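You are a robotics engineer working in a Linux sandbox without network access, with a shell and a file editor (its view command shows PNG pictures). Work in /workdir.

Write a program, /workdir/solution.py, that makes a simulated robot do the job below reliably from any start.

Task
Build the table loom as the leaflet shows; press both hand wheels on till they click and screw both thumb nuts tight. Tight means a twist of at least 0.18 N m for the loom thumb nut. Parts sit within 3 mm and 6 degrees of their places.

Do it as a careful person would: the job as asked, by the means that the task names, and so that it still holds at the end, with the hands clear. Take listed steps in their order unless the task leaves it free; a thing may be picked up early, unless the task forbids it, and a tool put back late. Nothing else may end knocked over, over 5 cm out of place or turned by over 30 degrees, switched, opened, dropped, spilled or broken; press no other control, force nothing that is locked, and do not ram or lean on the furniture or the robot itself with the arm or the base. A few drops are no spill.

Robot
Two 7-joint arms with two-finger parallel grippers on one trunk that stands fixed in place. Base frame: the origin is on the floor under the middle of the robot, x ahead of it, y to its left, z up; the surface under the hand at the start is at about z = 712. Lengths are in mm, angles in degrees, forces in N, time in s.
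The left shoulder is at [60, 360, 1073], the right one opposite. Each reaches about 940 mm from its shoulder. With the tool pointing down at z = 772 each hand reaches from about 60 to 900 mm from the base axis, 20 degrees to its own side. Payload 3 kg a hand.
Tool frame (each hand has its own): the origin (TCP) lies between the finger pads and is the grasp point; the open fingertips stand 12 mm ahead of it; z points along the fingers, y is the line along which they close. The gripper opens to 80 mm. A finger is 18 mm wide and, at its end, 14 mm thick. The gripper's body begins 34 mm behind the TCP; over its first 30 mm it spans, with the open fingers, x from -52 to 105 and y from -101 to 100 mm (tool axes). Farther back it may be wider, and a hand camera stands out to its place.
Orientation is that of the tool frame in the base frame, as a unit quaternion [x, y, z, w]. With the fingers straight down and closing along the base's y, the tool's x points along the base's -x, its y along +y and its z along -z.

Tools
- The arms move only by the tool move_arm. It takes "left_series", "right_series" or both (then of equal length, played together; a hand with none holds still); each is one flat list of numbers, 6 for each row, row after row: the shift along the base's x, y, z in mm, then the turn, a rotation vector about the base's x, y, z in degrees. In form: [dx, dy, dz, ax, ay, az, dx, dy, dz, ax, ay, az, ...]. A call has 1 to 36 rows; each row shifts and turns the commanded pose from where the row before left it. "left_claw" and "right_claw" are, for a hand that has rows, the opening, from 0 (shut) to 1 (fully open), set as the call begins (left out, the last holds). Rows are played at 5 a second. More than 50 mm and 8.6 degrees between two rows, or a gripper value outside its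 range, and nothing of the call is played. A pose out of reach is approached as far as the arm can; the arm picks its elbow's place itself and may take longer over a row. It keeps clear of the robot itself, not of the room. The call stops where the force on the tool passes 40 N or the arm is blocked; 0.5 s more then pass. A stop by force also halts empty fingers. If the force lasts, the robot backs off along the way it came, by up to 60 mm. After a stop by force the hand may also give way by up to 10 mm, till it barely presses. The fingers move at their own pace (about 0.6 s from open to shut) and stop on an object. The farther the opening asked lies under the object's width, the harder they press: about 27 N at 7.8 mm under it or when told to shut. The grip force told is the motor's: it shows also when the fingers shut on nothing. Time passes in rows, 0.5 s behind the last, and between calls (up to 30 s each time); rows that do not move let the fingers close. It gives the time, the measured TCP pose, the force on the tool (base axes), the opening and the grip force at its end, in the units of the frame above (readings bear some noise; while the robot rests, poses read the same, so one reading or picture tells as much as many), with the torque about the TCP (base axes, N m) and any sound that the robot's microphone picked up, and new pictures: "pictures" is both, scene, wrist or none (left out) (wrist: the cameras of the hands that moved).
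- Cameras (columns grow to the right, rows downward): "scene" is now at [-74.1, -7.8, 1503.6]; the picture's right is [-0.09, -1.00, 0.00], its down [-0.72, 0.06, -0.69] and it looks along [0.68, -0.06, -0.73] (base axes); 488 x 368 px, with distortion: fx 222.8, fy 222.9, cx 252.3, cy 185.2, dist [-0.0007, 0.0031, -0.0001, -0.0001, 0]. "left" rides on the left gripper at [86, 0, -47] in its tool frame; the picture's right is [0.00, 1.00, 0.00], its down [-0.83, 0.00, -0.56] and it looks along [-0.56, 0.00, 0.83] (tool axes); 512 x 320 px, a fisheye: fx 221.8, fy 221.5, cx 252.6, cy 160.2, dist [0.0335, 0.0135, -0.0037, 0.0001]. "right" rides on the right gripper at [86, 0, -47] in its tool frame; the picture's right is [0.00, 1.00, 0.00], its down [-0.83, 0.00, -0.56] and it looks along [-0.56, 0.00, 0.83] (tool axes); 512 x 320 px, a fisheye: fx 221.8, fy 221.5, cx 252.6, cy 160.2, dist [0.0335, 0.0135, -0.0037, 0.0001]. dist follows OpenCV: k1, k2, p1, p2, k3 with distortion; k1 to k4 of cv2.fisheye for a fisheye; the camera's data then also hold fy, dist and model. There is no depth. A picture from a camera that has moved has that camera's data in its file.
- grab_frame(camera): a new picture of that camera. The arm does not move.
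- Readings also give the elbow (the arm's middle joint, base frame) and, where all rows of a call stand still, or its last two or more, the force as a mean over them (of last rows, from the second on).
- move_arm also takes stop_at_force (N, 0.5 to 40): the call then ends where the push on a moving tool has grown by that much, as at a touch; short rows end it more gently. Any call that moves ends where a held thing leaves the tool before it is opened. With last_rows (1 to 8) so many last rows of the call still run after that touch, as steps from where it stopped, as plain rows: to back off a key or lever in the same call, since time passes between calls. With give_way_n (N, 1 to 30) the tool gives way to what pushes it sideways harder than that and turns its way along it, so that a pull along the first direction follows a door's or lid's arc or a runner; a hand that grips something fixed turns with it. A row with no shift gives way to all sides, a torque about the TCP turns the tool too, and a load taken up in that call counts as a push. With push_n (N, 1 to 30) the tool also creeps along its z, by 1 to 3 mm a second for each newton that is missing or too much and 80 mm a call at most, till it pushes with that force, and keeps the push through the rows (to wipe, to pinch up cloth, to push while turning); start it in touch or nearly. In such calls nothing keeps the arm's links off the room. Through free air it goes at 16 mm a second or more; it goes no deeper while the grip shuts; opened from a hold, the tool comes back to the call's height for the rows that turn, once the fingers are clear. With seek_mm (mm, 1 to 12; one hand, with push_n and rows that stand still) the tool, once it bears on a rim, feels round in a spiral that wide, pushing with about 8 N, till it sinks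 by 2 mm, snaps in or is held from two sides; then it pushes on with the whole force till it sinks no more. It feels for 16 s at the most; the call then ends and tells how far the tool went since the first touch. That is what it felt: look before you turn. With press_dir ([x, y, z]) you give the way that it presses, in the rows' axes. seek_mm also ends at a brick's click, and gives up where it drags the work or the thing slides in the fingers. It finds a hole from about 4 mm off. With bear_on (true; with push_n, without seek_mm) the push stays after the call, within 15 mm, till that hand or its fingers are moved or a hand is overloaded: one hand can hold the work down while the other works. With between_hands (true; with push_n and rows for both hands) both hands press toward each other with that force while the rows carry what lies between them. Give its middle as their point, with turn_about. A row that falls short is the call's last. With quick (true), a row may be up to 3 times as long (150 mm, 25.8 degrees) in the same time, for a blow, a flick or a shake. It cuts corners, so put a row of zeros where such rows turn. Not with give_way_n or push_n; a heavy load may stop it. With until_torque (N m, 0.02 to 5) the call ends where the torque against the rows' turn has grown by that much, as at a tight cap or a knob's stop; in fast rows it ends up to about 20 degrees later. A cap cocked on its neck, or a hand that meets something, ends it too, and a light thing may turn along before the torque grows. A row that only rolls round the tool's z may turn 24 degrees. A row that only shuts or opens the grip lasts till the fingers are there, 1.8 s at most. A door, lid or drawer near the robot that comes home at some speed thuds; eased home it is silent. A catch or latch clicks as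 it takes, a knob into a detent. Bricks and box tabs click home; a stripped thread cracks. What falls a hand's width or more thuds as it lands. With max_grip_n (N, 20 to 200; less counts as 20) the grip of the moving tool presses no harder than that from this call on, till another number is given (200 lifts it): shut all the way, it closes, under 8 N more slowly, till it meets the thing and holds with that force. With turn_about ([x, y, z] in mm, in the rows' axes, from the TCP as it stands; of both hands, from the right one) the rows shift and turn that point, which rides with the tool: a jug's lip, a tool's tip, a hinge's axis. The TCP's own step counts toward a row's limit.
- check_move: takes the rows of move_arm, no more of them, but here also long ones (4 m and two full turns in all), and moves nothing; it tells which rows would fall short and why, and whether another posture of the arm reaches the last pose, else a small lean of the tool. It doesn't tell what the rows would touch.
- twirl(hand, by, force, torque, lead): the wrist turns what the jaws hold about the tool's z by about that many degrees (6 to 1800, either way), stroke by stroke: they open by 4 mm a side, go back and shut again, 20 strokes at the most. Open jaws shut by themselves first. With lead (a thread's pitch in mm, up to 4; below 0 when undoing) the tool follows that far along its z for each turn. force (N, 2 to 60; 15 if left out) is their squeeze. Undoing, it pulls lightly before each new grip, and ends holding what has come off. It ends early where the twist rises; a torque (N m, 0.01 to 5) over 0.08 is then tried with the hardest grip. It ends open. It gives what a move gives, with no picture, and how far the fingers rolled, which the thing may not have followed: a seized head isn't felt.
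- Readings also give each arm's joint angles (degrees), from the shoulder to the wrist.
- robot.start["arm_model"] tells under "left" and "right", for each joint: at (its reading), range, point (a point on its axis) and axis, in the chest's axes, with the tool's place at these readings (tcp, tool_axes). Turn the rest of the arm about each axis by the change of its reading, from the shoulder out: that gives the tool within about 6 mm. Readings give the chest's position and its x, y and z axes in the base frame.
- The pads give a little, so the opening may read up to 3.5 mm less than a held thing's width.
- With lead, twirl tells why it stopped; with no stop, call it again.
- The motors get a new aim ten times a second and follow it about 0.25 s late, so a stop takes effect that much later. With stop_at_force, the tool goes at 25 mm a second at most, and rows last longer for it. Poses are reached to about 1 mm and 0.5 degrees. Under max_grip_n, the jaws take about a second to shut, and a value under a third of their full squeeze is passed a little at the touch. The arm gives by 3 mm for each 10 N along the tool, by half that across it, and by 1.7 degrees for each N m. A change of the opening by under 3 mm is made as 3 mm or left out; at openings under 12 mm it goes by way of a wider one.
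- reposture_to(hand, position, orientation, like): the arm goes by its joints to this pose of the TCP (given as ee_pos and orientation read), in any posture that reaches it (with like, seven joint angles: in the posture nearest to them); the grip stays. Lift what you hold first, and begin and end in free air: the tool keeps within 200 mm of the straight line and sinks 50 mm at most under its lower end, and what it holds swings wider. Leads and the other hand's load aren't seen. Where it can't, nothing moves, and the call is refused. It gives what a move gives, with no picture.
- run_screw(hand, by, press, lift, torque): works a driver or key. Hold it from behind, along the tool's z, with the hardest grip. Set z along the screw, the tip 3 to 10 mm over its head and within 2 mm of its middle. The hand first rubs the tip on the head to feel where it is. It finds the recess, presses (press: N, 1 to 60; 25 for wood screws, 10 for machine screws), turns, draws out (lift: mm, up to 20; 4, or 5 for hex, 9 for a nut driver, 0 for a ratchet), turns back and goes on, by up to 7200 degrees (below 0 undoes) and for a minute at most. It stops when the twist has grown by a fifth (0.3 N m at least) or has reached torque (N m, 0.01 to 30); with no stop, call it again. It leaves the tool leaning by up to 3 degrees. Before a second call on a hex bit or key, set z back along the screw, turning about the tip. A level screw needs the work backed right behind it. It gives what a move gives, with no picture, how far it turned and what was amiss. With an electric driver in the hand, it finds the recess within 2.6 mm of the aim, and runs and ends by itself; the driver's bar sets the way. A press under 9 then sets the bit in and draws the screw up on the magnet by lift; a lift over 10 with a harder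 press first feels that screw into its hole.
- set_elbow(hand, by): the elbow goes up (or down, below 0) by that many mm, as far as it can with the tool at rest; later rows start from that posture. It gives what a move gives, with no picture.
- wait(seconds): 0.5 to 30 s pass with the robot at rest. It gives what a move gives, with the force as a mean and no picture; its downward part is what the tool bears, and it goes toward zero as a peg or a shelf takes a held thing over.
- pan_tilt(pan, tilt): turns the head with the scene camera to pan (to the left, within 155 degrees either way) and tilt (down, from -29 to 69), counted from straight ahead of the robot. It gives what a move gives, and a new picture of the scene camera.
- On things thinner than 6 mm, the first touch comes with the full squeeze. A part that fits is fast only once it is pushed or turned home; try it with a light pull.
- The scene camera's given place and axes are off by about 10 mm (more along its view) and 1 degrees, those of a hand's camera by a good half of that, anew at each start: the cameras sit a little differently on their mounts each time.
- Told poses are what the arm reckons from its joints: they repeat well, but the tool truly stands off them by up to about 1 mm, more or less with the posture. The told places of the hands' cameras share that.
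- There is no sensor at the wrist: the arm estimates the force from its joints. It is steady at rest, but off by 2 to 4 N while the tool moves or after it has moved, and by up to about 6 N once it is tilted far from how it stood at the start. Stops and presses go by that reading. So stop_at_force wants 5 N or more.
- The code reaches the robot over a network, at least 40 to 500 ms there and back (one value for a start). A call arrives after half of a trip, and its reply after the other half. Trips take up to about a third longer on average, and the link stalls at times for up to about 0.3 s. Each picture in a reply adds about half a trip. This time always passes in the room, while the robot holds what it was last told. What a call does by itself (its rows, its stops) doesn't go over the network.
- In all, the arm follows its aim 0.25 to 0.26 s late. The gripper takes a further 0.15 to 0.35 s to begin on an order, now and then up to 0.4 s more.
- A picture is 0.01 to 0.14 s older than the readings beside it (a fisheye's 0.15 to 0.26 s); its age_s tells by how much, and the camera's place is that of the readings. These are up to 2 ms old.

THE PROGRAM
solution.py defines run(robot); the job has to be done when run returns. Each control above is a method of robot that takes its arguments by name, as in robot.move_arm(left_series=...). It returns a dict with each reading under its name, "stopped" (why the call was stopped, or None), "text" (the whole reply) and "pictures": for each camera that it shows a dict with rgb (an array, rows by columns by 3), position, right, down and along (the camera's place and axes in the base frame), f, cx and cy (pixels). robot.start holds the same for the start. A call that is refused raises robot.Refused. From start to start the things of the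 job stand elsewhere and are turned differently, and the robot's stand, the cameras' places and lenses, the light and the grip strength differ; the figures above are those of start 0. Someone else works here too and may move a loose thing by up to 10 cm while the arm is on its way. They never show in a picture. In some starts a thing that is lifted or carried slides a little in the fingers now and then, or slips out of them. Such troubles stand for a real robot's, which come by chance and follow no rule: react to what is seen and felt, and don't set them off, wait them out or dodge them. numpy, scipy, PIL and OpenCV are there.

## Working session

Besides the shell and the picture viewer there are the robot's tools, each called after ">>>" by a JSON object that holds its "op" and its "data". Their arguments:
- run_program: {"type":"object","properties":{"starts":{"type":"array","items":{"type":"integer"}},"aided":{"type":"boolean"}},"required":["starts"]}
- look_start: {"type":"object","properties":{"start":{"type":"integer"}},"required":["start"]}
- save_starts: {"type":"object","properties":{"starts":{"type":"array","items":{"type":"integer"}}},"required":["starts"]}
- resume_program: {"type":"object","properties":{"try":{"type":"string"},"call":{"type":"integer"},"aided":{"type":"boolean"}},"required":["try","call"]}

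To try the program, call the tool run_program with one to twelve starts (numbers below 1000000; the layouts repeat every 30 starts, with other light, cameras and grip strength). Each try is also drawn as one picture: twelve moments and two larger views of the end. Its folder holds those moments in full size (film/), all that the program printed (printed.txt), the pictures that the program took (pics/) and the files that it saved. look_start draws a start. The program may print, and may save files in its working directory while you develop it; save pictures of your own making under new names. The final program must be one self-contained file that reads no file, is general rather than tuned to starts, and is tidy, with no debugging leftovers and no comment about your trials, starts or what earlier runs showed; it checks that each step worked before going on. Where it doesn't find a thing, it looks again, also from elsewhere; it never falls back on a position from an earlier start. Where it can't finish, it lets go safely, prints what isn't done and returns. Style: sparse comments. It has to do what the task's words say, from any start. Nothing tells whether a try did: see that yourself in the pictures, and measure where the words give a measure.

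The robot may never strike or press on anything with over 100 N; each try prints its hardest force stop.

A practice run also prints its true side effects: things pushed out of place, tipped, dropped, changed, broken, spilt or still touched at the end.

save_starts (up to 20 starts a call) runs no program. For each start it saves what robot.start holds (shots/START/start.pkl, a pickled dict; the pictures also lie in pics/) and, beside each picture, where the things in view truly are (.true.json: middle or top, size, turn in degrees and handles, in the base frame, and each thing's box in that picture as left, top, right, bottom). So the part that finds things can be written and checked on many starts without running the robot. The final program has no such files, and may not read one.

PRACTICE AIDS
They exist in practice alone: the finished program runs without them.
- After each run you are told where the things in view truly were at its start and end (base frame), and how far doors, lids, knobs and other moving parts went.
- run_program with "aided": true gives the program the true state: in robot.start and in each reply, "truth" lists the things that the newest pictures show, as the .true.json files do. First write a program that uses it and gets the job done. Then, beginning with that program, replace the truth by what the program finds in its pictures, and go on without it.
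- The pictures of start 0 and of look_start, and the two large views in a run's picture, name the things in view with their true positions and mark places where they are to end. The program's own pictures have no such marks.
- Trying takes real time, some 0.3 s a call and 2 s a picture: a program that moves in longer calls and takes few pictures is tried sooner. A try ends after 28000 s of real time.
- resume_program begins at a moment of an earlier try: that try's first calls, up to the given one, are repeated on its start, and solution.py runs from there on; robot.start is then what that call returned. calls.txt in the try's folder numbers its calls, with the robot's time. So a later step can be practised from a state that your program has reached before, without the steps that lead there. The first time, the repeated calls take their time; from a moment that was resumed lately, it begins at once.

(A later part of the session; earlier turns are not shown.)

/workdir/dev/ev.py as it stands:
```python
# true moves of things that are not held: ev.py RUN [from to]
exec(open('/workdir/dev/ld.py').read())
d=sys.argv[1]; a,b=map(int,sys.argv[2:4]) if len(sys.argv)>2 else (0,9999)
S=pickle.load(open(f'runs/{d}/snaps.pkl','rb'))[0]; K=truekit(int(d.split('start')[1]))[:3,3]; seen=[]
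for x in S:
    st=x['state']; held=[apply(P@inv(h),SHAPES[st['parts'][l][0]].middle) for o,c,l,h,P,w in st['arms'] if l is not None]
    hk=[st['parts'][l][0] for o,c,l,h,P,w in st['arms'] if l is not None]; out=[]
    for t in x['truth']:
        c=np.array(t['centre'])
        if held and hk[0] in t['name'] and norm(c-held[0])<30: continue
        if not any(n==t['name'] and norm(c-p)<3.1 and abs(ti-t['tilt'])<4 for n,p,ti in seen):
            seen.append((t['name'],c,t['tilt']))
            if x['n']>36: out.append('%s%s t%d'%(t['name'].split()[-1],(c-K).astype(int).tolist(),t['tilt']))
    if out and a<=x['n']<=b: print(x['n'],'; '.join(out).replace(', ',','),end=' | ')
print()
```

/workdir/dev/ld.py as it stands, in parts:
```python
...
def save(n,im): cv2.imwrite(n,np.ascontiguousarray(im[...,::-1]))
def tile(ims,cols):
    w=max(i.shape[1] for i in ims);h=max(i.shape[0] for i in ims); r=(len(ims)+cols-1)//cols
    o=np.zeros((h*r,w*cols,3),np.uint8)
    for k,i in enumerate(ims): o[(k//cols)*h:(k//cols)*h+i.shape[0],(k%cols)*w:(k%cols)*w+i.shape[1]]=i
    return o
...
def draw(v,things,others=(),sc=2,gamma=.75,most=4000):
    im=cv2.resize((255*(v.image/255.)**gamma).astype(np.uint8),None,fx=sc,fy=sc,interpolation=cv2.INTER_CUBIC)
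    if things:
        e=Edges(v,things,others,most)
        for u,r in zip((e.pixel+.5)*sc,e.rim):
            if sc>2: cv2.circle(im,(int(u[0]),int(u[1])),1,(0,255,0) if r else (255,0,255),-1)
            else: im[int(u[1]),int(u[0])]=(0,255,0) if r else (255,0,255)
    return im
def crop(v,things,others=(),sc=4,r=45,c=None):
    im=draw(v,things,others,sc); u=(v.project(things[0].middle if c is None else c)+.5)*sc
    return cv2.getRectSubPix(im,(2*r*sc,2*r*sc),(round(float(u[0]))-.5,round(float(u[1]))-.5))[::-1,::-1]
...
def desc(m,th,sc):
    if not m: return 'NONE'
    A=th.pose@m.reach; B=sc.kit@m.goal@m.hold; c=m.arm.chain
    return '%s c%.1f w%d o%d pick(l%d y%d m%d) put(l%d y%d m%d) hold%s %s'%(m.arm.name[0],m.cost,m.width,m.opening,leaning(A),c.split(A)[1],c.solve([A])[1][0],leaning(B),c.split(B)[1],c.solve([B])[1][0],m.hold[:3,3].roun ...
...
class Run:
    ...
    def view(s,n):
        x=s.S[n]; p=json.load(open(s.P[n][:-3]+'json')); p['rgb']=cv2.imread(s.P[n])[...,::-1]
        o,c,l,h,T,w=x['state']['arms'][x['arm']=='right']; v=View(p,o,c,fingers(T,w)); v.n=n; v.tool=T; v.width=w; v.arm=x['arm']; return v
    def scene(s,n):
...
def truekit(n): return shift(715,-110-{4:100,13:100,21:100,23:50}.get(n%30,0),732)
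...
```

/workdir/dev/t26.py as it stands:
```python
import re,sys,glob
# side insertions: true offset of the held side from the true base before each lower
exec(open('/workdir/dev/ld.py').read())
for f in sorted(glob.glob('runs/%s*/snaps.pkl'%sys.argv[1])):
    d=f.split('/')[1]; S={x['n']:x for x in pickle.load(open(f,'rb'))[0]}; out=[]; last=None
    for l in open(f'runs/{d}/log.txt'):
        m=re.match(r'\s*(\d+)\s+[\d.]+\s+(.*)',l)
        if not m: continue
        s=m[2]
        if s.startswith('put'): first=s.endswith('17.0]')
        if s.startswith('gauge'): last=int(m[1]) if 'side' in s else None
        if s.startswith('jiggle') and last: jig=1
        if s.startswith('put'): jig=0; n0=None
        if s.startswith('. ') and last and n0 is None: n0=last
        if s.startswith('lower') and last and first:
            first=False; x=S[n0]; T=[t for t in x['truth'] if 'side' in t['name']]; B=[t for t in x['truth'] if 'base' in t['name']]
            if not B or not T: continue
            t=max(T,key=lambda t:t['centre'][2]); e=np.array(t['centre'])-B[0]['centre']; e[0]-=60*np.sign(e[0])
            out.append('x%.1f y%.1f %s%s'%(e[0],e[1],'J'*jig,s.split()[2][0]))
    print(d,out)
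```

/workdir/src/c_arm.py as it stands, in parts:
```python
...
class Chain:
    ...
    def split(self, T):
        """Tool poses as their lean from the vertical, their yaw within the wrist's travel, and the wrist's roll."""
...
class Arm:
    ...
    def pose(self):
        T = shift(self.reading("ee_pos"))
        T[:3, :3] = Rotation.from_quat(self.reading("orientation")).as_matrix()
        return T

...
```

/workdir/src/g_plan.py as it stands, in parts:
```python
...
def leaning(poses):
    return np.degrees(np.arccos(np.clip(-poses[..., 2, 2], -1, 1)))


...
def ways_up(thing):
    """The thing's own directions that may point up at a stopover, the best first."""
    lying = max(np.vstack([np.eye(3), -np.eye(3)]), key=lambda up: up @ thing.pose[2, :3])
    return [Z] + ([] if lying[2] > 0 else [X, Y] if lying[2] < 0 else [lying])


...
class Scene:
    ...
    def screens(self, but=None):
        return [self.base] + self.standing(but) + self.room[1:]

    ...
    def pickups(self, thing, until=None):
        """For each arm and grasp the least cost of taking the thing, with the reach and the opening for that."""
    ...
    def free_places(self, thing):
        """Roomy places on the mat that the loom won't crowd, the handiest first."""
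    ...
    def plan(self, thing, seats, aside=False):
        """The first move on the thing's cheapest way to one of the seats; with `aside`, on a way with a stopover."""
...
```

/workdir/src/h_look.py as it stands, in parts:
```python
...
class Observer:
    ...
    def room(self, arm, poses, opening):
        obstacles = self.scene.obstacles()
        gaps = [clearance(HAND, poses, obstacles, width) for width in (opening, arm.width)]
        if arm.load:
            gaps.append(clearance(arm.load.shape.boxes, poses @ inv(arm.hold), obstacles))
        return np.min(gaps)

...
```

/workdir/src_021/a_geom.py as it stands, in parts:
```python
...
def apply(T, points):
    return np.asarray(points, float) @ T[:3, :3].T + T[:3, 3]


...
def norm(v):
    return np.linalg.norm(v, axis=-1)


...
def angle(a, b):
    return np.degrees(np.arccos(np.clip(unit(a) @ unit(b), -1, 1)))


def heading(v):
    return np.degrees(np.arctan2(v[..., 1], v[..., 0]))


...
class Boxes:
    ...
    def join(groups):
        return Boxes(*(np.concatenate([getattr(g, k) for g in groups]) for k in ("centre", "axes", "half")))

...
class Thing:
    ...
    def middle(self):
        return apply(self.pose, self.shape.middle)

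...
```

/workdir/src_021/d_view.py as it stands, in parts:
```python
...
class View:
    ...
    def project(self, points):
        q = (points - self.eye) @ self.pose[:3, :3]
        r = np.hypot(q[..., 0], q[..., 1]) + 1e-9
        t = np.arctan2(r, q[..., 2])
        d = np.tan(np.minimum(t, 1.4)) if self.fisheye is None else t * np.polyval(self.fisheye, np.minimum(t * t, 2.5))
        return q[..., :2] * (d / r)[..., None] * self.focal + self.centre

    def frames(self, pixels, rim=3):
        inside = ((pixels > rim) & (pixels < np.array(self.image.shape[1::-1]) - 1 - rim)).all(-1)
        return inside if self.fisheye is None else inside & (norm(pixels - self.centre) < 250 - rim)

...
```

```bash
cd /workdir && sed -i "s/B=\[t for t in x\['truth'\] if 'base' in t\['name'\]\]/B=[dict(centre=truekit(int(d.split('start')[1]))[:3,3])]/" dev/t26.py && python3 dev/t26.py '02[0134]' | sed "s/_start/_/; s/[']//g" | tr '\n' ' '; python3 - <<'E'
import pickle
S=pickle.load(open('/workdir/runs/024_start66/snaps.pkl','rb'))[0]
print({t['name'] for x in S for t in x['truth']}); print(S[-1]['truth'][0])
E
grep -h -m2 -A3 'lower -> False' /workdir/runs/024_start62/log.txt | cut -c1-160;  W=150 ./L 024_start62 60 130 | head -50
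```

```text
020_0 [] 020_1 [] 020_10 [] 020_12 [] 020_14 [] 020_17 [] 020_3 [] 020_4 [] 021_30 [] 021_31 [x0.0 y1.0 T, x1.0 y0.0 T] 021_32 [x1.0 y0.0 T, x0.0 y-1.0 T] 021_33 [x1.0 y-1.0 F, x0.0 y-1.0 T] 021_39 [x0.0 y0.0 T, x1.0 y0.0 T] 021_40 [x1.0 y0.0 F, x1.0 y-1.0 T] 021_41 [x1.0 y-1.0 T] 021_46 [x0.0 y0.0 F, x1.0 y1.0 F, x-1.0 y0.0 T] 023_31 [x1.0 y1.0 T, x0.0 y-1.0 T] 023_46 [x0.0 y0.0 JT, x0.0 y0.0 JT] 023_60 [x0.0 y0.0 T, x1.0 y-1.0 T] 024_62 [x-1.0 y-1.0 JF, x0.0 y-1.0 T] 024_64 [x1.0 y0.0 T, x0.0 y0.0 JF] 024_65 [x1.0 y1.0 T, x-1.0 y1.0 JT] 024_66 [x0.0 y-1.0 JT, x-1.0 y0.0 T] 024_67 [x-1.0 y-1.0 T] 024_68 [x1.0 y0.0 T, x0.0 y0.0 T] 024_69 [x1.0 y0.0 T, x1.0 y0.0 T] 024_71 [x0.0 y-1.0 JF, x0.0 y-2.0 JF, x1.0 y-1.0 T] 024_73 [x0.0 y0.0 T, x1.0 y-1.0 T] 024_74 [x0.0 y1.0 T, x-1.0 y0.0 T] 024_75 [x0.0 y0.0 T, x1.0 y-2.0 T] 024_90 [x0.0 y0.0 JT, x0.0 y1.0 T] {'loom thumb nut', 'loom beam', 'loom top bar', 'yellow heddle', 'loom side', 'bearing key', 'blue heddle', 'loom rod', 'loom hand wheel', 'loom shuttle'}
{'name': 'loom side', 'centre': [657.0, -110.0, 788.0], 'size': [244.0, 12.0, 133.0], 'yaw': -90.0, 'tilt': 0, 'foot_top_z': [722.0, 855.0]}
 103  236.5   lower -> False miss[0.3 0.2 7.9 -0.0 -0.1 0.2] !!
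 104  237.6   . move_arm l [653.8 -111.4 845.0] F [1.9 0.3 0.4] T -0.01 w 11.6 
 106  238.6   kit [713.7 -111.6 732.7] yaw 0.29 by [-0.0 -0.5 -0.1]
 106  238.6   gauge side v106 marks 0.92 0.92 0.93 [0.7 -0.3 0.0 0.4 0.5 -0.2]   TRUE err[-0.7 1.2 8.5] yaw 90.3/90 tilt 0.2/1
--
 110  242.7   lower -> False miss[1.9 -0.1 16.5 -0.4 -0.3 -0.1] !!
 111  243.6   . move_arm l [654.0 -111.3 845.4] F [1.4 1.4 1.9] T 0.08 w 11.6 
 113  244.6   kit [713.9 -112.0 732.6] yaw 0.25 by [-0.1 -0.1 0.0]
 113  244.6   gauge side v113 marks 1.02 1.01 1.03 [-0.8 -0.6 -0.1 0.1 -0.9 0.1]   TRUE err[-0.2 1.1 8.2] yaw 90.2/90 tilt 1.3/1
63 track key (v63) mark 1.32 [0.1 -1.6 0.2 -1.5 1.3 -0.6] TRUE err[2.8 -0.6 2.3] yaw 177.3/0 tilt 44.2/0
66 track key (v63,v66) mark 1.13 [-0.4 -1.0 -0.1 -2.3 0.4 -0.3] TRUE err[2.2 -0.9 2.8] yaw 178.2/0 tilt 45.0/0
66 identify (v63,v66) key[117.6 152.7 -7.4] mark 1.36 rival 1.02 up [0 0 1.0]
66 inspect -> key[117.6 152.7 -7.4] up[0 0 1.0]TRUE err[-1.6 -0.9 0.4] yaw 179.1/0 tilt 0/0
66 slide_heddles key[117.6 152.7 -7.4]
66 slide blue heddle[23.2 224.7 26.0] [-58.0 225.0 -14.0]
66 grasp blue heddle[23.2 224.7 26.0] move
66 wound left False [-8.0, 64.0, 41.0, 74.0, -50.0, 39.0, -165.0] [20.0, 53.0, 2.0, 77.0, 2.0, 29.0, -191.0]
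68 track blue heddle (v68) mark 2.02 [2.3 0.2 -0.1 0 0 0.3] TRUE err[-0.7 -1.0 1.7] yaw 180.0/90 tilt 0.1/0
70 . l [781.5 113.8 802.5] F [1.7 -1.7 0.2] w 24.8 
72 . l [697.9 114.0 802.6] F [2.8 -0.6 1.6] w 9.2 
74 slide yellow heddle[23.3 169.7 26.2] [-58.0 167.5 -14.0]
74 grasp yellow heddle[23.3 169.7 26.2] move
76 track yellow heddle (v76) mark 1.98 [2.0 0.2 -0.1 -0.4 -0.2 0.1] TRUE err[-0.2 -0.9 1.9] yaw 180.0/90 tilt 0.2/0
78 . l [781.7 58.7 802.5] F [1.7 1.4 0.6] w 25.2 
80 . l [698.0 59.1 802.8] F [2.1 0.1 5.0] w 9.2 
82 carry side[-51.5 344.7 53.7] (near side)
82 plan -> l c1.2 w12 o28 pick(l0 y0 m42) put(l0 y-90 m21) hold[0 0 95.0] near side
82 grasp side[-51.5 344.7 53.7] move
85 track side (v85) mark 1.60 [0.1 0.6 0.1 0 0.2 0.1] TRUE err[-2.5 -0.7 2.3] yaw 179.9/0 tilt 0.5/0
87 . l [662.9 234.0 825.1] F [1.1 1.2 2.5] w 28.2 
89 . l [662.3 234.1 849.9] F [3.2 -0.7 0.1] w 11.9 
89 put left [-60.0 0 0] [0 0 17.0]
93 gauge side v93 marks 1.02 1.13 1.13 [-2.2 -0.7 0.2 0.4 -1.5 0.2]   TRUE err[-0.7 1.5 8.8] yaw 89.5/90 tilt 1.5/0
95 gauge side v95 marks 1.01 1.06 1.10 [-0.1 0 0.2 0 -0.2 -0.1]   TRUE err[-1.1 1.0 8.8] yaw 90.1/90 tilt 0.4/1
97 . l [654.3 -110.7 838.6] F [2.9 1.9 1.7] w 11.6 touch
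98 gauge side v98 marks 0.94 0.94 0.94 [-0.1 -0.7 -0.5 0.4 0.5 -0.2]   TRUE err[-1.0 1.5 8.7] yaw 90.0/90 tilt 0.7/1
99 . l [654.9 -110.1 837.6] F [3.4 2.1 0.5] w 11.6 touch
99 jiggle left
101 . l [654.7 -110.5 836.0] F [2.9 2.0 2.6] w 11.6 touch
102 gauge side v102 marks 0.88 0.92 0.89 [0.1 0.1 0 -0.3 -0.1 0.2]   TRUE err[-0.6 1.5 8.1] yaw 90.1/90 tilt 0.1/0
103 . l [654.5 -110.5 836.0] F [2.3 2.6 3.2] w 11.6 touch
103 lower -> False miss[0.3 0.2 7.9 0 -0.1 0.2] !!
104 . l [653.8 -111.4 845.0] F [1.9 0.3 0.4] w 11.6 
106 gauge side v106 marks 0.92 0.92 0.93 [0.7 -0.3 0 0.4 0.5 -0.2]   TRUE err[-0.7 1.2 8.5] yaw 90.3/90 tilt 0.2/1
108 . l [654.0 -110.9 845.0] F [1.4 -0.3 0.2] w 11.6 touch
109 gauge side v109 marks 0.97 0.97 0.97 [0 0.6 0.3 -0.3 0 0.1]   TRUE err[-0.7 1.5 7.8] yaw 90.2/90 tilt 0.6/1
110 . l [655.0 -110.9 845.0] F [0.6 0.9 1.1] w 11.6 touch
110 lower -> False miss[1.9 -0.1 16.5 -0.4 -0.3 -0.1] !!
111 . l [654.0 -111.3 845.4] F [1.4 1.4 1.9] w 11.6 
113 gauge side v113 marks 1.02 1.01 1.03 [-0.8 -0.6 -0.1 0.1 -0.9 0.1]   TRUE err[-0.2 1.1 8.2] yaw 90.2/90 tilt 1.3/1
115 . l [652.9 -112.2 844.7] F [1.9 2.2 1.7] w 11.6 touch
116 gauge side v116 marks 1.13 1.16 1.18 [-1.2 0.5 0 -0.1 -1.0 0]   TRUE err[-1.1 1.3 7.5] yaw 90.1/90 tilt 1.8/1
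117 . l [652.6 -112.8 844.2] F [2.2 0.8 1.7] w 11.6 touch
117 lower -> False miss[0.9 -1.5 15.9 -1.0 -0.3 -0.3] !!
118 . l [652.5 -112.8 845.9] F [1.1 -0.7 0.6] w 11.6 
120 gauge side v120 marks 0.99 1.01 1.08 [-1.1 0 0 -0.1 -0.5 0.2]   TRUE err[-0.5 1.3 8.2] yaw 90.4/90 tilt 0.6/0
122 . l [656.3 -113.1 844.6] F [0.5 0.7 -1.1] w 11.6 touch
123 gauge side v123 marks 0.94 0.93 0.94 [1.5 -1.3 -0.7 0.5 2.2 -0.2]   TRUE err[-0.9 1.7 8.2] yaw 90.4/90 tilt 2.2/1
124 . l [656.2 -112.6 843.5] F [-0.3 1.6 0.8] w 11.6 touch
```

```bash
cd /workdir && export OMP_NUM_THREADS=1 OPENBLAS_NUM_THREADS=1; cat > tmp/q.py <<'E'
exec(open('dev/ld.py').read())
R=Run('024_start62'); ims=[]
for n in (95,98,102,106):
    v=R.view(n); sc=R.scene(n); K=truekit(62)
    for y in (-80,80):
        c=apply(K,(-60,y,3))
        if v.frames(v.project(c)): ims.append(crop(v,[],sc=6,r=35,c=c))
ims.append(cv2.resize(draw(R.view(98),[],sc=1),(672,420))[::-1,::-1][:,126:546])
save('tmp/a.png',tile(ims,3))
E
python3 tmp/q.py
```

```text
(no output)
```

View /workdir/tmp/a.png

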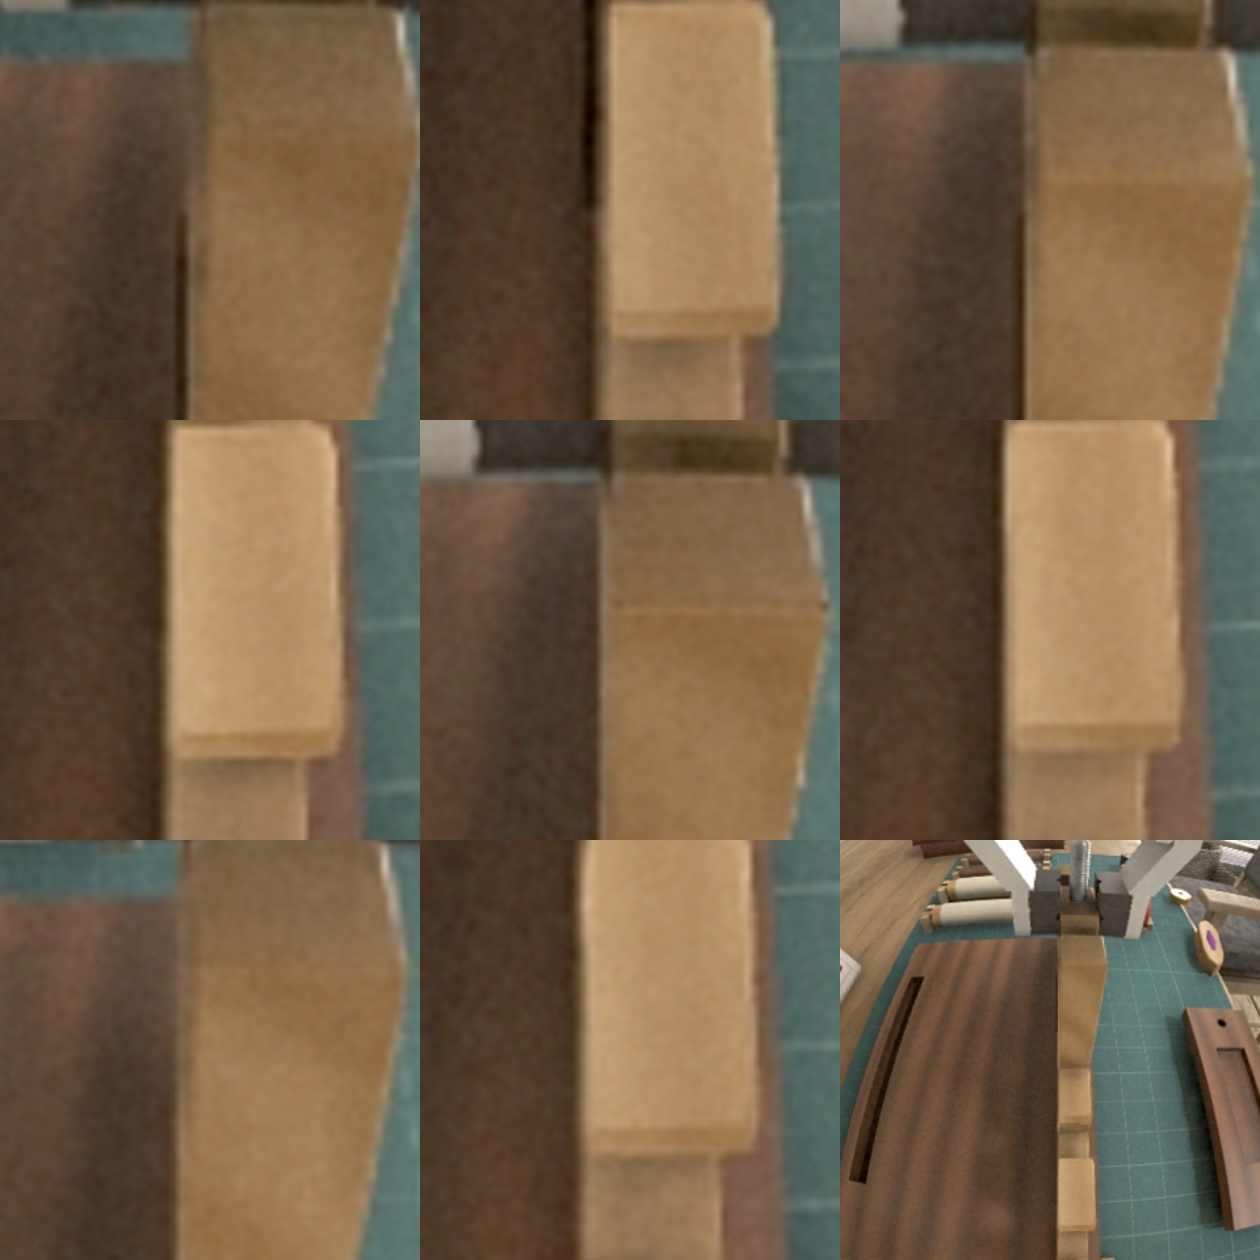

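```bash
cd /workdir && export OMP_NUM_THREADS=1 OPENBLAS_NUM_THREADS=1; cat > tmp/q.py <<'E'
exec(open('dev/ld.py').read())
C=[]
for d in ('024_start62','024_start66','024_start67','024_start73','024_start69','024_start75','024_start90'):
    R=Run(d)
    for n in sorted(R.S)[16:60]:
        st=R.S[n]['state']; P=st['arms'][R.S[n]['arm']=='right'][4]; eye=apply(P,EYE); held=[a[2] for a in st['arms']]
        for i,(k,p,_,h) in enumerate(st['parts']):
            if k=='side' and not h and i not in held:
                for s in (-1,1):
                    c=apply(p,(80*s,0,-7)); e=apply(inv(p),eye)-(80*s,0,-7)
                    if abs(e[1])>.9*e[2] and norm(e)<260 and angle(c-eye,P[:3,:3]@(-.56,0,.83))<45: C.append((norm(e)-.5*e[0]*s,d,n,c))
ims=[]
for _,d,n,c in sorted(C,key=lambda c:c[0])[:20]:
    v=Run(d).view(n)
    if v.frames(v.project(c),10) and len(ims)<8: ims.append(crop(v,[],sc=7,r=25,c=c))
save('tmp/a.png',tile(ims,4))
E
python3 tmp/q.py
```

```text
(no output)
```

View /workdir/tmp/a.png

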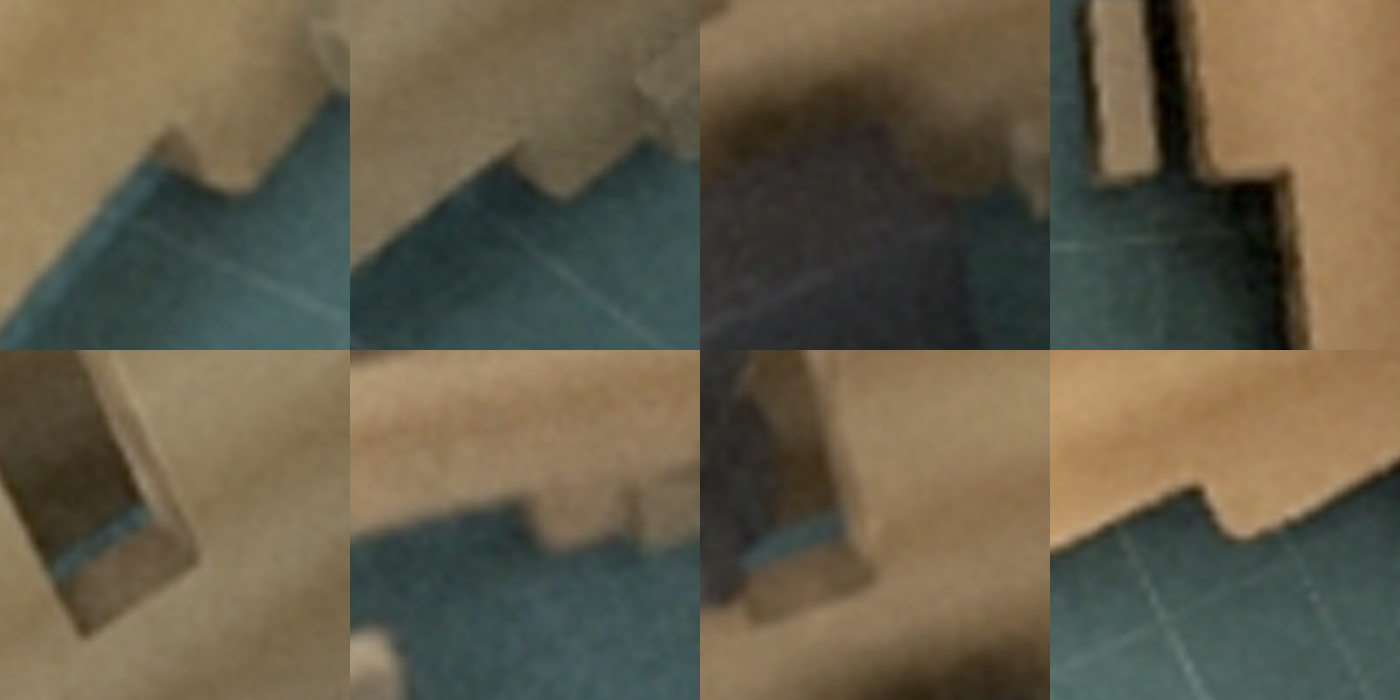

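```bash
cd /workdir && export OMP_NUM_THREADS=1 OPENBLAS_NUM_THREADS=1; for s in 024_start62 024_start67 024_start75 021_start41; do n=$(grep -m1 'lost the side' runs/$s/log.txt | awk '{print $1}'); echo == $s; W=170 ./L $s $((n-4)) $((n+14)) 'home_in\|wound\|discover' | head -12; python3 dev/ev.py $s $n $((n+60)) | cut -c1-500; done
```

```text
== 024_start62
160 track side (v160) mark 1.41 [0.2 -3.3 0 -0.1 0 -0.1] TRUE err[-1.0 -0.5 1.0] yaw 179.3/179 tilt 0.2/0
162 . l [663.9 233.5 822.6] F [1.9 0.1 1.1] w 28.2 
164 . l [663.7 233.9 847.8] F [2.2 2.0 -0.4] w 5.1 
164 !! TROUBLE lost the side
164 ===== near side
164 search side side[-50.0 344.5 77.7]
169 straighten
169 carry side[-61.0 408.1 12.6] (near side)
169 inspect side[-61.0 408.1 12.6]
171 track side (v171) mark 1.19 [0.2 0 -0.1 -0.1 -0.1 0] TRUE err[-0.9 -0.9 1.4] yaw 179.8/0 tilt 79.1/79
173 track side (v171,v173) mark 1.14 [0.2 -0.5 -0.5 -0.1 -0.1 0.1] TRUE err[-0.8 -1.3 0.9] yaw 179.8/0 tilt 79.1/79
173 inspect -> side[-60.8 407.6 12.1] up[0 1.0 0.2]TRUE err[-0.8 -1.3 0.9] yaw 179.8/0 tilt 79.1/79
167 side[-61,408,12] t79 | 195 side[-60,-2,56] t0 | 
== 024_start67
98 . l [664.8 232.4 825.0] F [0.6 -1.2 -0.8] w 28.1 
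100 . l [665.6 232.1 850.1] F [0.1 0.3 -0.9] w 11.6 
100 put left [-60.0 0 0] [0 0 17.0]
101 !! TROUBLE lost the side
101 ===== near side
101 search side side[-49.4 344.6 212.8]
102 . l [637.7 231.7 945.3] F [0.7 -1.0 0] w 79.7 heard: thud
103 side[-64,345,53] t0 | 161 side[-60,0,56] t0 | 
== 024_start75
62 track side (v62) mark 1.42 [0 -1.0 0 0.1 0.2 0] TRUE err[1.2 -0.3 2.0] yaw 0.1/0 tilt 0.1/0
64 . r [666.5 174.2 821.1] F [0.5 0.4 1.9] w 27.8 
66 . r [666.4 174.2 845.1] F [1.3 -0.2 -0.3] w 5.5 
66 !! TROUBLE lost the side
66 ===== far side
66 search side side[-49.8 284.5 75.4]
71 straighten
75 . r [656.0 -110.5 850.3] F [0.1 -0.2 1.3] w 49.6 
78 carry side[-51.6 284.7 51.9] (far side)
78 inspect side[-51.6 284.7 51.9]
80 track side (v80) mark 1.40 [-0.1 0 0.8 0.2 -0.1 0.1] TRUE err[-0.2 0 2.6] yaw 0.3/0 tilt 0.2/0
101 side[60,-1,56] t0 | 119 beam[-7,100,30] t90 | 
== 021_start41
96 . r [665.5 176.1 820.9] F [-0.5 0.8 0.2] w 27.5 
98 . r [665.4 176.8 846.4] F [-1.0 0.3 -0.6] w 12.0 
98 put right [60.0 0 0] [0 0 17.0]
99 . r [664.6 173.6 1000.1] F [0.7 0.2 -0.6] w 0 heard: thud | the held thing left the tool
100 !! TROUBLE lost the side
100 ===== far side
100 search side side[-302.5 -431.0 232.5]
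102 side[-49,245,43] t40; heddle[25,220,26] t9 | 
```

```bash
cd /workdir && cat > dev/t27.py <<'E'
import re,sys,glob
for f in sorted(glob.glob('runs/%s*/log.txt'%sys.argv[1])):
    t0=None
    for l in open(f):
        m=re.match(r'\s*(\d+)\s+([\d.]+)\s+(.*)',l)
        if not m: continue
        s=m[3]
        if s.startswith('grasp'): t0=[]
        elif s.startswith(('=====','inspect')) and not 'lost' in dir(): t0=None
        elif s.startswith('. ') and t0 is not None: t0.append(float(m[2]))
        if 'TROUBLE lost' in s and t0: lost=float(m[2])-t0[0]
        if s.startswith('search') and 'lost' in dir(): print(f.split('/')[1],'%.0fs'%lost,s.split(' ',2)[2]); del lost; t0=None
E
python3 dev/t27.py '0[12]'
```

```text
020_start12 3s key[-170.4 291.0 23.9]
020_start14 7s key[-140.5 149.0 93.6]
020_start14 6s bar[-172.6 29.9 143.8]
021_start39 8s key[-20.1 -144.1 61.5]
021_start41 9s side[-302.5 -431.0 232.5]
024_start62 3s side[-50.0 344.5 77.7]
024_start64 8s shuttle[-84.7 -168.5 154.0]
024_start66 6s key[-96.3 -88.6 99.6]
024_start66 3s nut[-186.7 -170.3 17.5]
024_start67 5s side[-49.4 344.6 212.8]
024_start69 4s nut[-77.9 -205.5 72.6]
024_start74 4s nut[-200.6 -211.2 78.1]
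024_start75 3s side[-49.8 284.5 75.4]
```

```bash
cd /workdir && W=175 ./L 024_start90 36 420 'track\|wound\|gauge\|shows_\|lower\|^ *[0-9]* *[0-9.]* *\. \|put \|grasp \|identify\|inspect key\|carry' | head -60
```

```text
38 inspect -> key[-116.2 72.3 -0.6] up[0 0 1.0]TRUE err[-0.9 0 1.5] yaw 65.1/65 tilt 0/0
44 !! TROUBLE lost the key
44 ===== near side
44 search key key[-75.1 205.9 -0.9]
48 discover -> key[-116.2 72.3 -0.6] key[145.4 123.9 -9.7] key[-181.6 140.7 -0.8] key[-85.5 238.2 0.1]
58 inspect -> key[137.2 123.2 -7.4] up[1.0 0 0]TRUE err[-0.4 -0.3 0.6] yaw 142.6/146 tilt 90.0/90
58 slide_heddles key[137.2 123.2 -7.4]
58 plan -> l c1.3 w12 o28 pick(l0 y0 m42) put(l0 y-90 m21) hold[0 0 95.0] near side
75 jiggle left
80 ===== far side
80 slide_heddles key[137.2 123.2 -7.4]
80 plan -> r c1.0 w12 o28 pick(l10 y0 m14) put(l10 y90 m23) hold[0 0 92.0] far side
100 ===== left beam
100 plan -> r c1.7 w25 o41 pick(l0 y0 m32) put(l0 y0 m23) hold[0 0 6.0] left beam
118 ===== right beam
118 plan -> r c1.1 w25 o41 pick(l0 y0 m33) put(l0 y0 m34) hold[0 0 6.0] right beam
136 ===== far left key
144 inspect -> key[-84.8 238.7 -0.6] up[0.7 0 0.7]TRUE err[-0.7 -0.2 1.8] yaw 103.4/103 tilt 42.6/43
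144 plan -> r c7.3 w18 o42 pick(l9 y-59 m10) put(l45 y89 m42) hold[5.7 0 10.7] near right key
162 ===== far left key
168 inspect -> key[-181.9 141.1 -0.7] up[0 0 1.0]TRUE err[-0.3 0 1.1] yaw 169.1/169 tilt 0/0
168 plan -> l c2.4 w18 o38 pick(l0 y1 m45) put(l0 y-89 m31) hold[0 0 10.0] near left key
185 ===== far left key
185 plan -> NONE
185 slide_heddles key[137.2 123.2 -7.4]
185 !! TROUBLE no way to take the key
185 ===== far left key
190 inspect -> key[137.0 122.7 -7.1] up[1.0 0 0]TRUE err[-0.5 -0.3 0.6] yaw 120.7/146 tilt 90.0/90
190 plan -> NONE
190 slide_heddles key[137.0 122.7 -7.1]
190 !! TROUBLE no way to take the key
190 ===== far left key
190 plan -> l c4.4 w26 o42 pick(l14 y-24 m39) put(l15 y-149 m48) hold[0 0.5 7.9] ('stage', [-170.0, 290.0, -1.0], 0)
198 set_down left [-170.0 290.0 -1.0]
210 ===== far left key
210 plan -> r c1.3 w18 o34 pick(l0 y119 m25) put(l0 y89 m25) hold[0 0 10.0] far right key
214 !! TROUBLE the key is not as last seen
214 ===== far left key
218 inspect -> key[-165.6 292.4 -0.7] up[0 0 1.0]TRUE err[-1.3 -0.4 1.2] yaw 120.1/120 tilt 0/0
218 plan -> r c1.3 w18 o34 pick(l0 y120 m24) put(l0 y90 m26) hold[0 0 10.0] far right key
234 ===== far left key
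242 inspect -> key[137.1 123.3 -7.7] up[1.0 0 0]TRUE err[-1.3 0.5 0.9] yaw 154.9/146 tilt 90.0/90
242 plan -> NONE
242 slide_heddles key[137.1 123.3 -7.7]
242 !! TROUBLE no way to take the key
242 ===== far left key
248 inspect -> key[137.1 123.4 -7.5] up[1.0 0 0]TRUE err[-0.9 0.5 1.0] yaw 156.9/146 tilt 90.0/90
248 plan -> NONE
248 slide_heddles key[137.1 123.4 -7.5]
248 !! TROUBLE no way to take the key
248 ===== far left key
254 inspect -> key[137.1 123.2 -7.6] up[1.0 0 0]TRUE err[-1.1 0.3 1.1] yaw 144.6/146 tilt 90.0/90
254 plan -> NONE
254 slide_heddles key[137.1 123.2 -7.6]
254 !! TROUBLE no way to take the key
254 ===== far left key
260 inspect -> key[136.9 123.2 -7.3] up[1.0 0 0]TRUE err[-1.2 0.4 0.9] yaw 166.7/146 tilt 90.0/90
260 plan -> NONE
260 slide_heddles key[136.9 123.2 -7.3]
260 !! TROUBLE no way to take the key
```

```bash
cd /workdir && export OMP_NUM_THREADS=1 OPENBLAS_NUM_THREADS=1; cat dev/t14.py; cat > dev/t28.py <<'E'
exec(open('dev/ld.py').read())
# why no pickup: t28 run call kind
def top(sc,name='tmp/a.png',extra=[]):
    im=np.full((900,1500,3),255,np.uint8)
    for t in [sc.mat]+sc.screens()+extra:
        for p in t.shape.pieces:
            q=apply(inv(sc.kit)@t.pose,p); u=np.c_[750-q[:,1]*1.3,560-q[:,0]*1.3].astype(np.int32)
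            cv2.polylines(im,[cv2.convexHull(u)],True,(255,0,0) if t.kind in LOOSE else (0,0,0),1)
    return im
def why(sc,th):
    out=[]
    for name,drop in [('all',[]),('noheddle',['blue heddle','yellow heddle']),('noroom',['bystander']),('neither',['bystander','blue heddle','yellow heddle'])]:
        P,Rm=sc.parts,sc.room; sc.parts=[t for t in P if t.kind not in drop]; sc.room=[t for t in Rm if t.kind not in drop]
        out.append('%s %s'%(name,sc.pickups(th)[0].min(1).round(1))); sc.parts,sc.room=P,Rm
    return ' | '.join(out)
if __name__=='__main__':
    ims=[]
    for a in sys.argv[1:]:
        d,n,kind=a.split(':'); R=Run(d); n=min(k for k in R.S if k>=int(n)); sc=R.scene(n); print(a,[(apply(inv(sc.kit),t.pose[:3,3]).round().tolist(),round(heading(t.pose[:3,0])),t.shape.corners[[0,-1],1:].round().tolist()) for t in sc.room[1:]])
        for th in sc.parts:
            if th.kind==kind and th not in [s.part for s in sc.seats] and np.isinf(sc.pickups(th)[0].min()): print(apply(inv(sc.kit),th.middle),th.pose[2,:3],'z->',th.pose[:3,2],why(sc,th))
        ims.append(cv2.resize(top(sc),None,fx=.5,fy=.5,interpolation=cv2.INTER_AREA))
    save('tmp/a.png',tile(ims,2))
E
for s in 65 66 67 71; do grep -m2 -B2 'no way' runs/024_start$s/log.txt | grep 'slide_h' | cut -c1-80; done
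```

```text
exec(open('/workdir/dev/ld.py').read())
# planner on true poses of all layouts
import json
V,K0,tr=survey14(0); B0=bystanders(V,K0,kitthings(K0)[2:])
for n in [int(a) for a in sys.argv[1:]] or range(30):
    tr=list({(t['name'],tuple(t['centre'])):t for f in glob.glob(f'shots/{n}/pics/*.true.json') for t in json.load(open(f))['things']}.values())
    K=shift(715,-110-{4:100,13:100,21:100,23:50}.get(n,0),732); sc=Scene(K,mkarms(n))
    if n in N14: V,K1,_=survey14(n); sc.room+=bystanders(V,K1,sc.standing())
    else: sc.room+=[b.at(shift(18*(i==0),0,0)@K@inv(K0)@b.pose) for i,b in enumerate(B0)]
    L=[]
    for t in tr:
        k=[k for k in('key','nut','shuttle') if k in t['name']]
        if not k: continue
        P=shift(t['centre'])@turn(Z,t['yaw'])
        if t['tilt']>80: P=P@(turn(X,90) if t['foot_top_z'][1]-t['foot_top_z'][0]<20 else turn(X,90)@turn(Z,90))
        elif t['tilt']>30 and k[0]=='key': P=P@turn(Y,t['tilt'])
        elif t['tilt']>5:
            c=apply(inv(K),t['centre']); d=[-X,X,-Y][int(np.argmin(np.abs([c[0]+205,c[0]-105,c[1]+380])))]; P=shift(t['centre'])@turn(np.cross(Z,d),t['tilt'])@turn(Z,t['yaw'])
        L.append(Thing(k[0],P))
    sc.parts+=L; t0=time.time()
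    def do(th,S,tag):
        for k in range(3):
            m=sc.plan(th,S or [s for s in sc.seats if s.kind==th.kind],not S)
            if not m or m.cost>(5.8 if m.seat else 7) or tag and th.middle[0]>800: print(n,tag,th.kind,th.middle.round(),round(angle(th.pose[:3,2],Z)),desc(m,th,sc))
            if not m:
                print("  pick",sc.pickups(th)[0].min(),"sweep",clearance(th.shape.boxes,[shift(0,0,8)@th.pose],sc.obstacles(th),None,RISE),round(heading(th.pose[:3,0])),[(t.kind,apply(inv(K),t.middle).round().tolist(),th.boxes.gaps(t.boxes).min().round(1)) for t in sc.screens(th) if th.boxes.gaps(t.boxes).min()<25]); return
            th.pose=K@m.goal; th.handled=True
            if m.seat or not S: return m.seat
    for th in L:
        s=[s for s in sc.seats if s.kind==th.kind][0]; c=apply(inv(K),th.middle)
        if c[0]>-150 and abs(c[1])<230:
            a,b=sc.pickups(th)[0].min(),sc.pickups(th,s)[0].min()
            if a>5 and c[0]>0:
                H=[h for h in sc.parts if 'heddle' in h.kind]
                for h in H: h.pose=h.pose@shift(-55,0,0)
                a2=sc.pickups(th)[0].min(); print(n,'slide',a,a2)
                if a2<a-1:
                    a=a2; blk=[t for t in L if t.boxes.gaps(Boxes.join([h.boxes for h in H])).min()<6]
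                    for h in H: h.pose=h.pose@shift(55,0,0)
                    for t in blk: do(t,[],'clear')
                    for h in H: h.pose=h.pose@shift(-55,0,0)
                else:
                    for h in H: h.pose=h.pose@shift(55,0,0)
            if b>a+1.5: do(th,[],'early')
    for s in sc.seats[:15]+sc.seats[16:]:
      while not s.part:
        free=[x for x in sc.seats if x.kind==s.kind and not x.part]
        th=max([t for t in sc.parts if t.kind==s.kind and t not in [x.part for x in sc.seats]],key=lambda t:t.middle[1])
        r=do(th,free if s.kind=='key' else [s],'') or s
        r.part=th; th.pose=K@r.pose
    print(n,'%.0fs'%(time.time()-t0))
 220  473.1  slide_heddles key[-104.4 -54.8 -5.1]
 226  506.4  slide_heddles key[-105.1 -54.7 -4.8]
  80  173.1  slide_heddles key[137.5 -19.9 -10.8]
  85  194.4  slide_heddles key[137.2 -20.9 -10.6]
 504  915.3  slide_heddles rod[20.9 -345.1 -6.8]
```

```bash
cd /workdir && export OMP_NUM_THREADS=1 OPENBLAS_NUM_THREADS=1; python3 dev/t28.py 024_start90:59:key 024_start67:81:key 024_start66:221:key 024_start71:505:rod
```

```text
024_start90:59:key [([163.0, 9.0, -20.0], 3, [[-207.0, 0.0], [227.0, 330.0]]), ([-3.0, -423.0, -20.0], -90, [[-64.0, 0.0], [189.0, 58.0]])]
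[137.21 123.18  -7.42] [1. 0. 0.] z-> [0.98 0.19 0.  ] all [inf inf] | noheddle [4.7 6.5] | noroom [inf inf] | neither [4.1 6.5]
[-85.51 238.25   0.07] [0.69 0.08 0.72] z-> [ 0.24 -0.66  0.72] all [inf inf] | noheddle [3.7 3.4] | noroom [inf inf] | neither [3.7 3.4]
024_start67:81:key [([170.0, 26.0, -20.0], 9, [[-321.0, 0.0], [113.0, 330.0]]), ([4.0, -426.0, -20.0], -89, [[-72.0, 0.0], [184.0, 60.0]])]
024_start66:221:key [([145.0, -21.0, -20.0], -8, [[-73.0, 0.0], [363.0, 330.0]]), ([3.0, -424.0, -20.0], -90, [[-72.0, 0.0], [182.0, 60.0]])]
[-104.44  -54.84   -5.13] [ 0.  1. -0.] z-> [-0.83  0.55 -0.  ] all [inf inf] | noheddle [inf inf] | noroom [inf inf] | neither [inf inf]
024_start71:505:rod [([177.0, 14.0, -19.0], 4, [[-148.0, 0.0], [284.0, 330.0]]), ([-17.0, -420.0, -19.0], -92, [[-48.0, 0.0], [206.0, 62.0]])]
[  20.91 -345.1    -6.82] [0. 0. 1.] z-> [-0. -0.  1.] all [inf inf] | noheddle [inf inf] | noroom [inf  1.] | neither [inf  1.]
```

View /workdir/tmp/a.png

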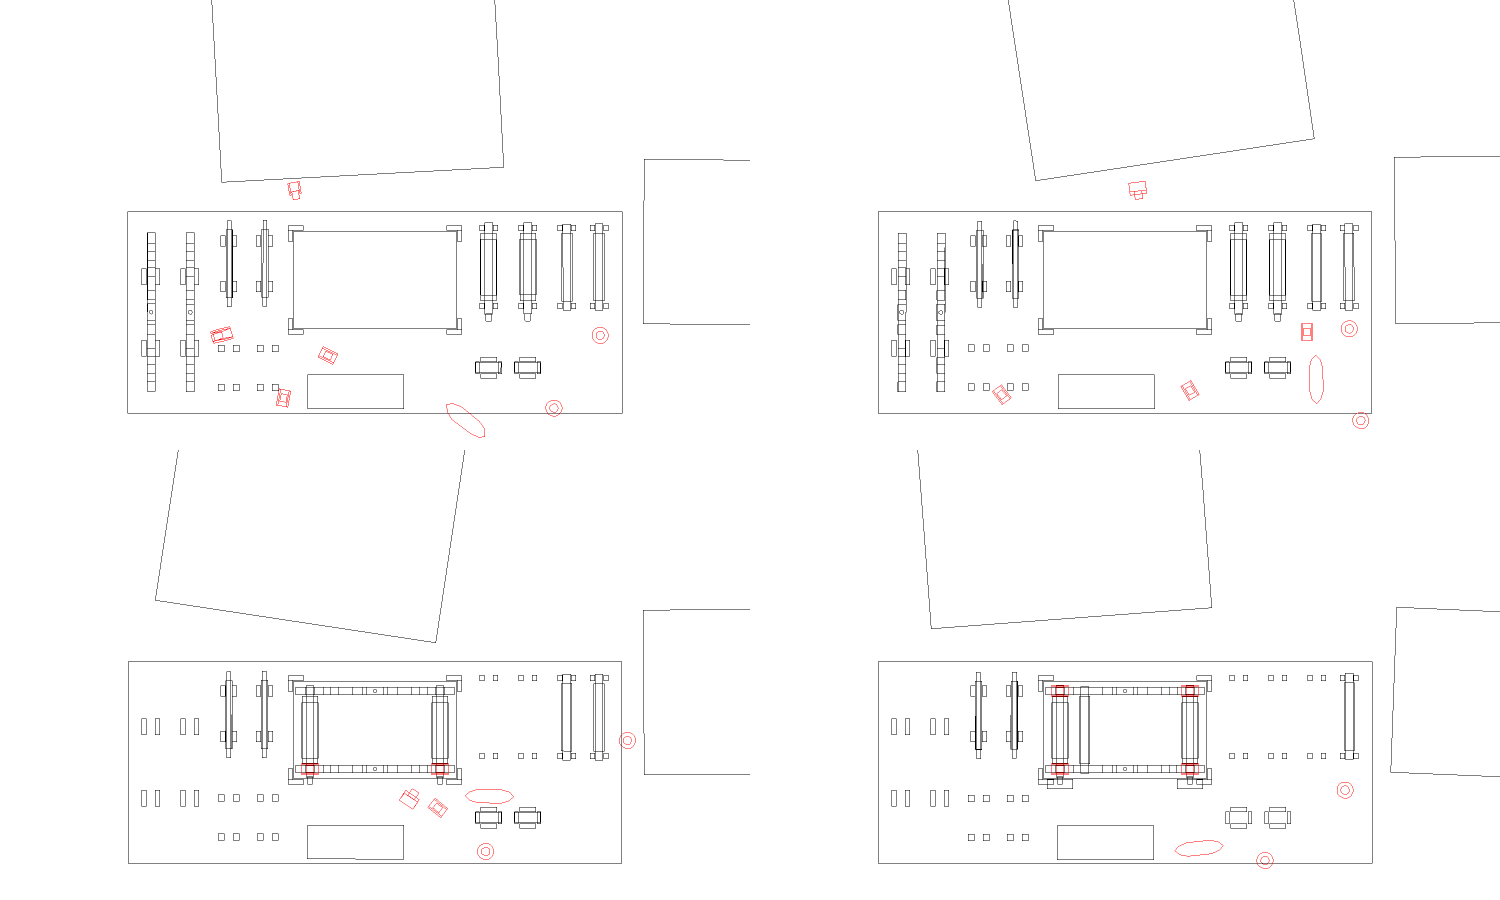

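```bash
cd /workdir && export OMP_NUM_THREADS=1 OPENBLAS_NUM_THREADS=1; W=175 ./L 024_start67 36 400 'track\|wound\|gauge\|shows_\|lower\|^ *[0-9]* *[0-9.]* *\. \|put \|grasp \|identify\|inspect key\|carry\|home_in' | head -40; cat > tmp/q.py <<'E'
exec(open('dev/ld.py').read())
R=Run('024_start67'); n=min(k for k in R.S if k>=81); sc=R.scene(n)
th=max([t for t in sc.parts if t.kind=='key'],key=lambda t:t.middle[0]); cost,reach,op=sc.pickups(th); H=GRASPS['key']
S=[s for s in sc.seats if s.kind=='key']
for k,g in sorted(np.argwhere(np.isfinite(cost)),key=lambda a:cost[tuple(a)])[:6]:
    A=th.pose@reach[k,g]; print(k,g,cost[k,g].round(1),'lean',leaning(A).round(),'yaw',sc.arms[k].chain.split(A)[1].round(),H[1][g],H[0][g][:3,2])
print(ways_up(th),sc.free_places(th),desc(sc.plan(th,S,True),th,sc))
E
python3 tmp/q.py
```

```text
38 inspect -> key[-112.0 69.2 -0.6] up[0 0 1.0]TRUE err[-0.7 -0.6 1.3] yaw 133.8/133 tilt 0/0
38 plan -> r c3.8 w18 o34 pick(l0 y-46 m39) put(l0 y30 m41) hold[0 0 7.0] ('stage', [-170.0, -100.0, -1.0], 0)
44 set_down right [-170.0 -100.0 -1.0]
60 inspect -> key[-110.0 -29.8 -0.6] up[0 0 1.0]TRUE err[-0.7 -0.3 1.2] yaw 156.1/156 tilt 0/0
60 plan -> r c3.6 w18 o34 pick(l0 y156 m44) put(l0 y0 m45) hold[0 0 7.0] ('stage', [-80.0, -280.0, -1.0], 0)
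66 set_down right [-80.0 -280.0 -1.0]
80 inspect -> key[137.5 -19.9 -10.8] up[0 1.0 0]TRUE err[-1.0 0.2 1.0] yaw 96.8/96 tilt 90.0/90
80 plan -> NONE
80 slide_heddles key[137.5 -19.9 -10.8]
80 !! TROUBLE no way to take the key
80 ===== near side
85 inspect -> key[137.2 -20.9 -10.6] up[0 1.0 0]TRUE err[-0.7 0.4 0.9] yaw 96.0/96 tilt 90.0/90
85 plan -> NONE
85 slide_heddles key[137.2 -20.9 -10.6]
85 !! TROUBLE no way to take the key
85 ===== near side
89 inspect -> key[137.7 -20.0 -10.7] up[0 1.0 0]TRUE err[-0.9 0.3 1.1] yaw 96.4/96 tilt 90.0/90
89 plan -> NONE
89 slide_heddles key[137.7 -20.0 -10.7]
89 !! TROUBLE no way to take the key
89 ===== near side
93 inspect -> key[137.1 -21.0 -10.5] up[0 1.0 0]TRUE err[-0.9 0.3 1.1] yaw 96.6/96 tilt 90.0/90
93 plan -> NONE
93 slide_heddles key[137.1 -21.0 -10.5]
93 !! TROUBLE no way to take the key
93 ===== near side
93 plan -> l c1.3 w12 o28 pick(l0 y0 m42) put(l0 y-89 m21) hold[0 0 95.0] near side
101 !! TROUBLE lost the side
101 ===== near side
101 search side side[-49.4 344.6 212.8]
105 discover -> side[-50.2 283.2 53.2]
107 discover -> side[-50.2 283.2 53.2]
110 discover -> side[-50.2 283.2 53.2]
143 discover -> side[-50.2 283.2 53.2]
143 !! TROUBLE a side can't be found
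143 ===== near side
143 straighten
143 plan -> l c0.7 w12 o28 pick(l0 y-180 m40) put(l0 y-90 m20) hold[0 0 92.0] near side
161 ===== far side
161 search side
1 318 2.6 lean 15.0 yaw 7.0 26.0 [-0.   -0.97  0.26]
1 319 3.4 lean 15.0 yaw 7.0 26.0 [-0.   -0.97  0.26]
1 162 3.7 lean 30.0 yaw 187.0 26.0 [-0.   -0.87  0.5 ]
1 163 3.7 lean 30.0 yaw 187.0 26.0 [-0.   -0.87  0.5 ]
1 2530 4.5 lean 16.0 yaw 7.0 26.0 [-0.   -0.96  0.28]
1 2524 4.7 lean 12.0 yaw 7.0 26.0 [-0.   -0.98  0.21]
[array([0., 0., 1.]), array([0., 1., 0.])] [array([-155., -130.,  -14.]), array([-170.,  125.,  -14.]), array([ -95., -235.,  -14.]), array([-65., 230., -14.])] NONE
```

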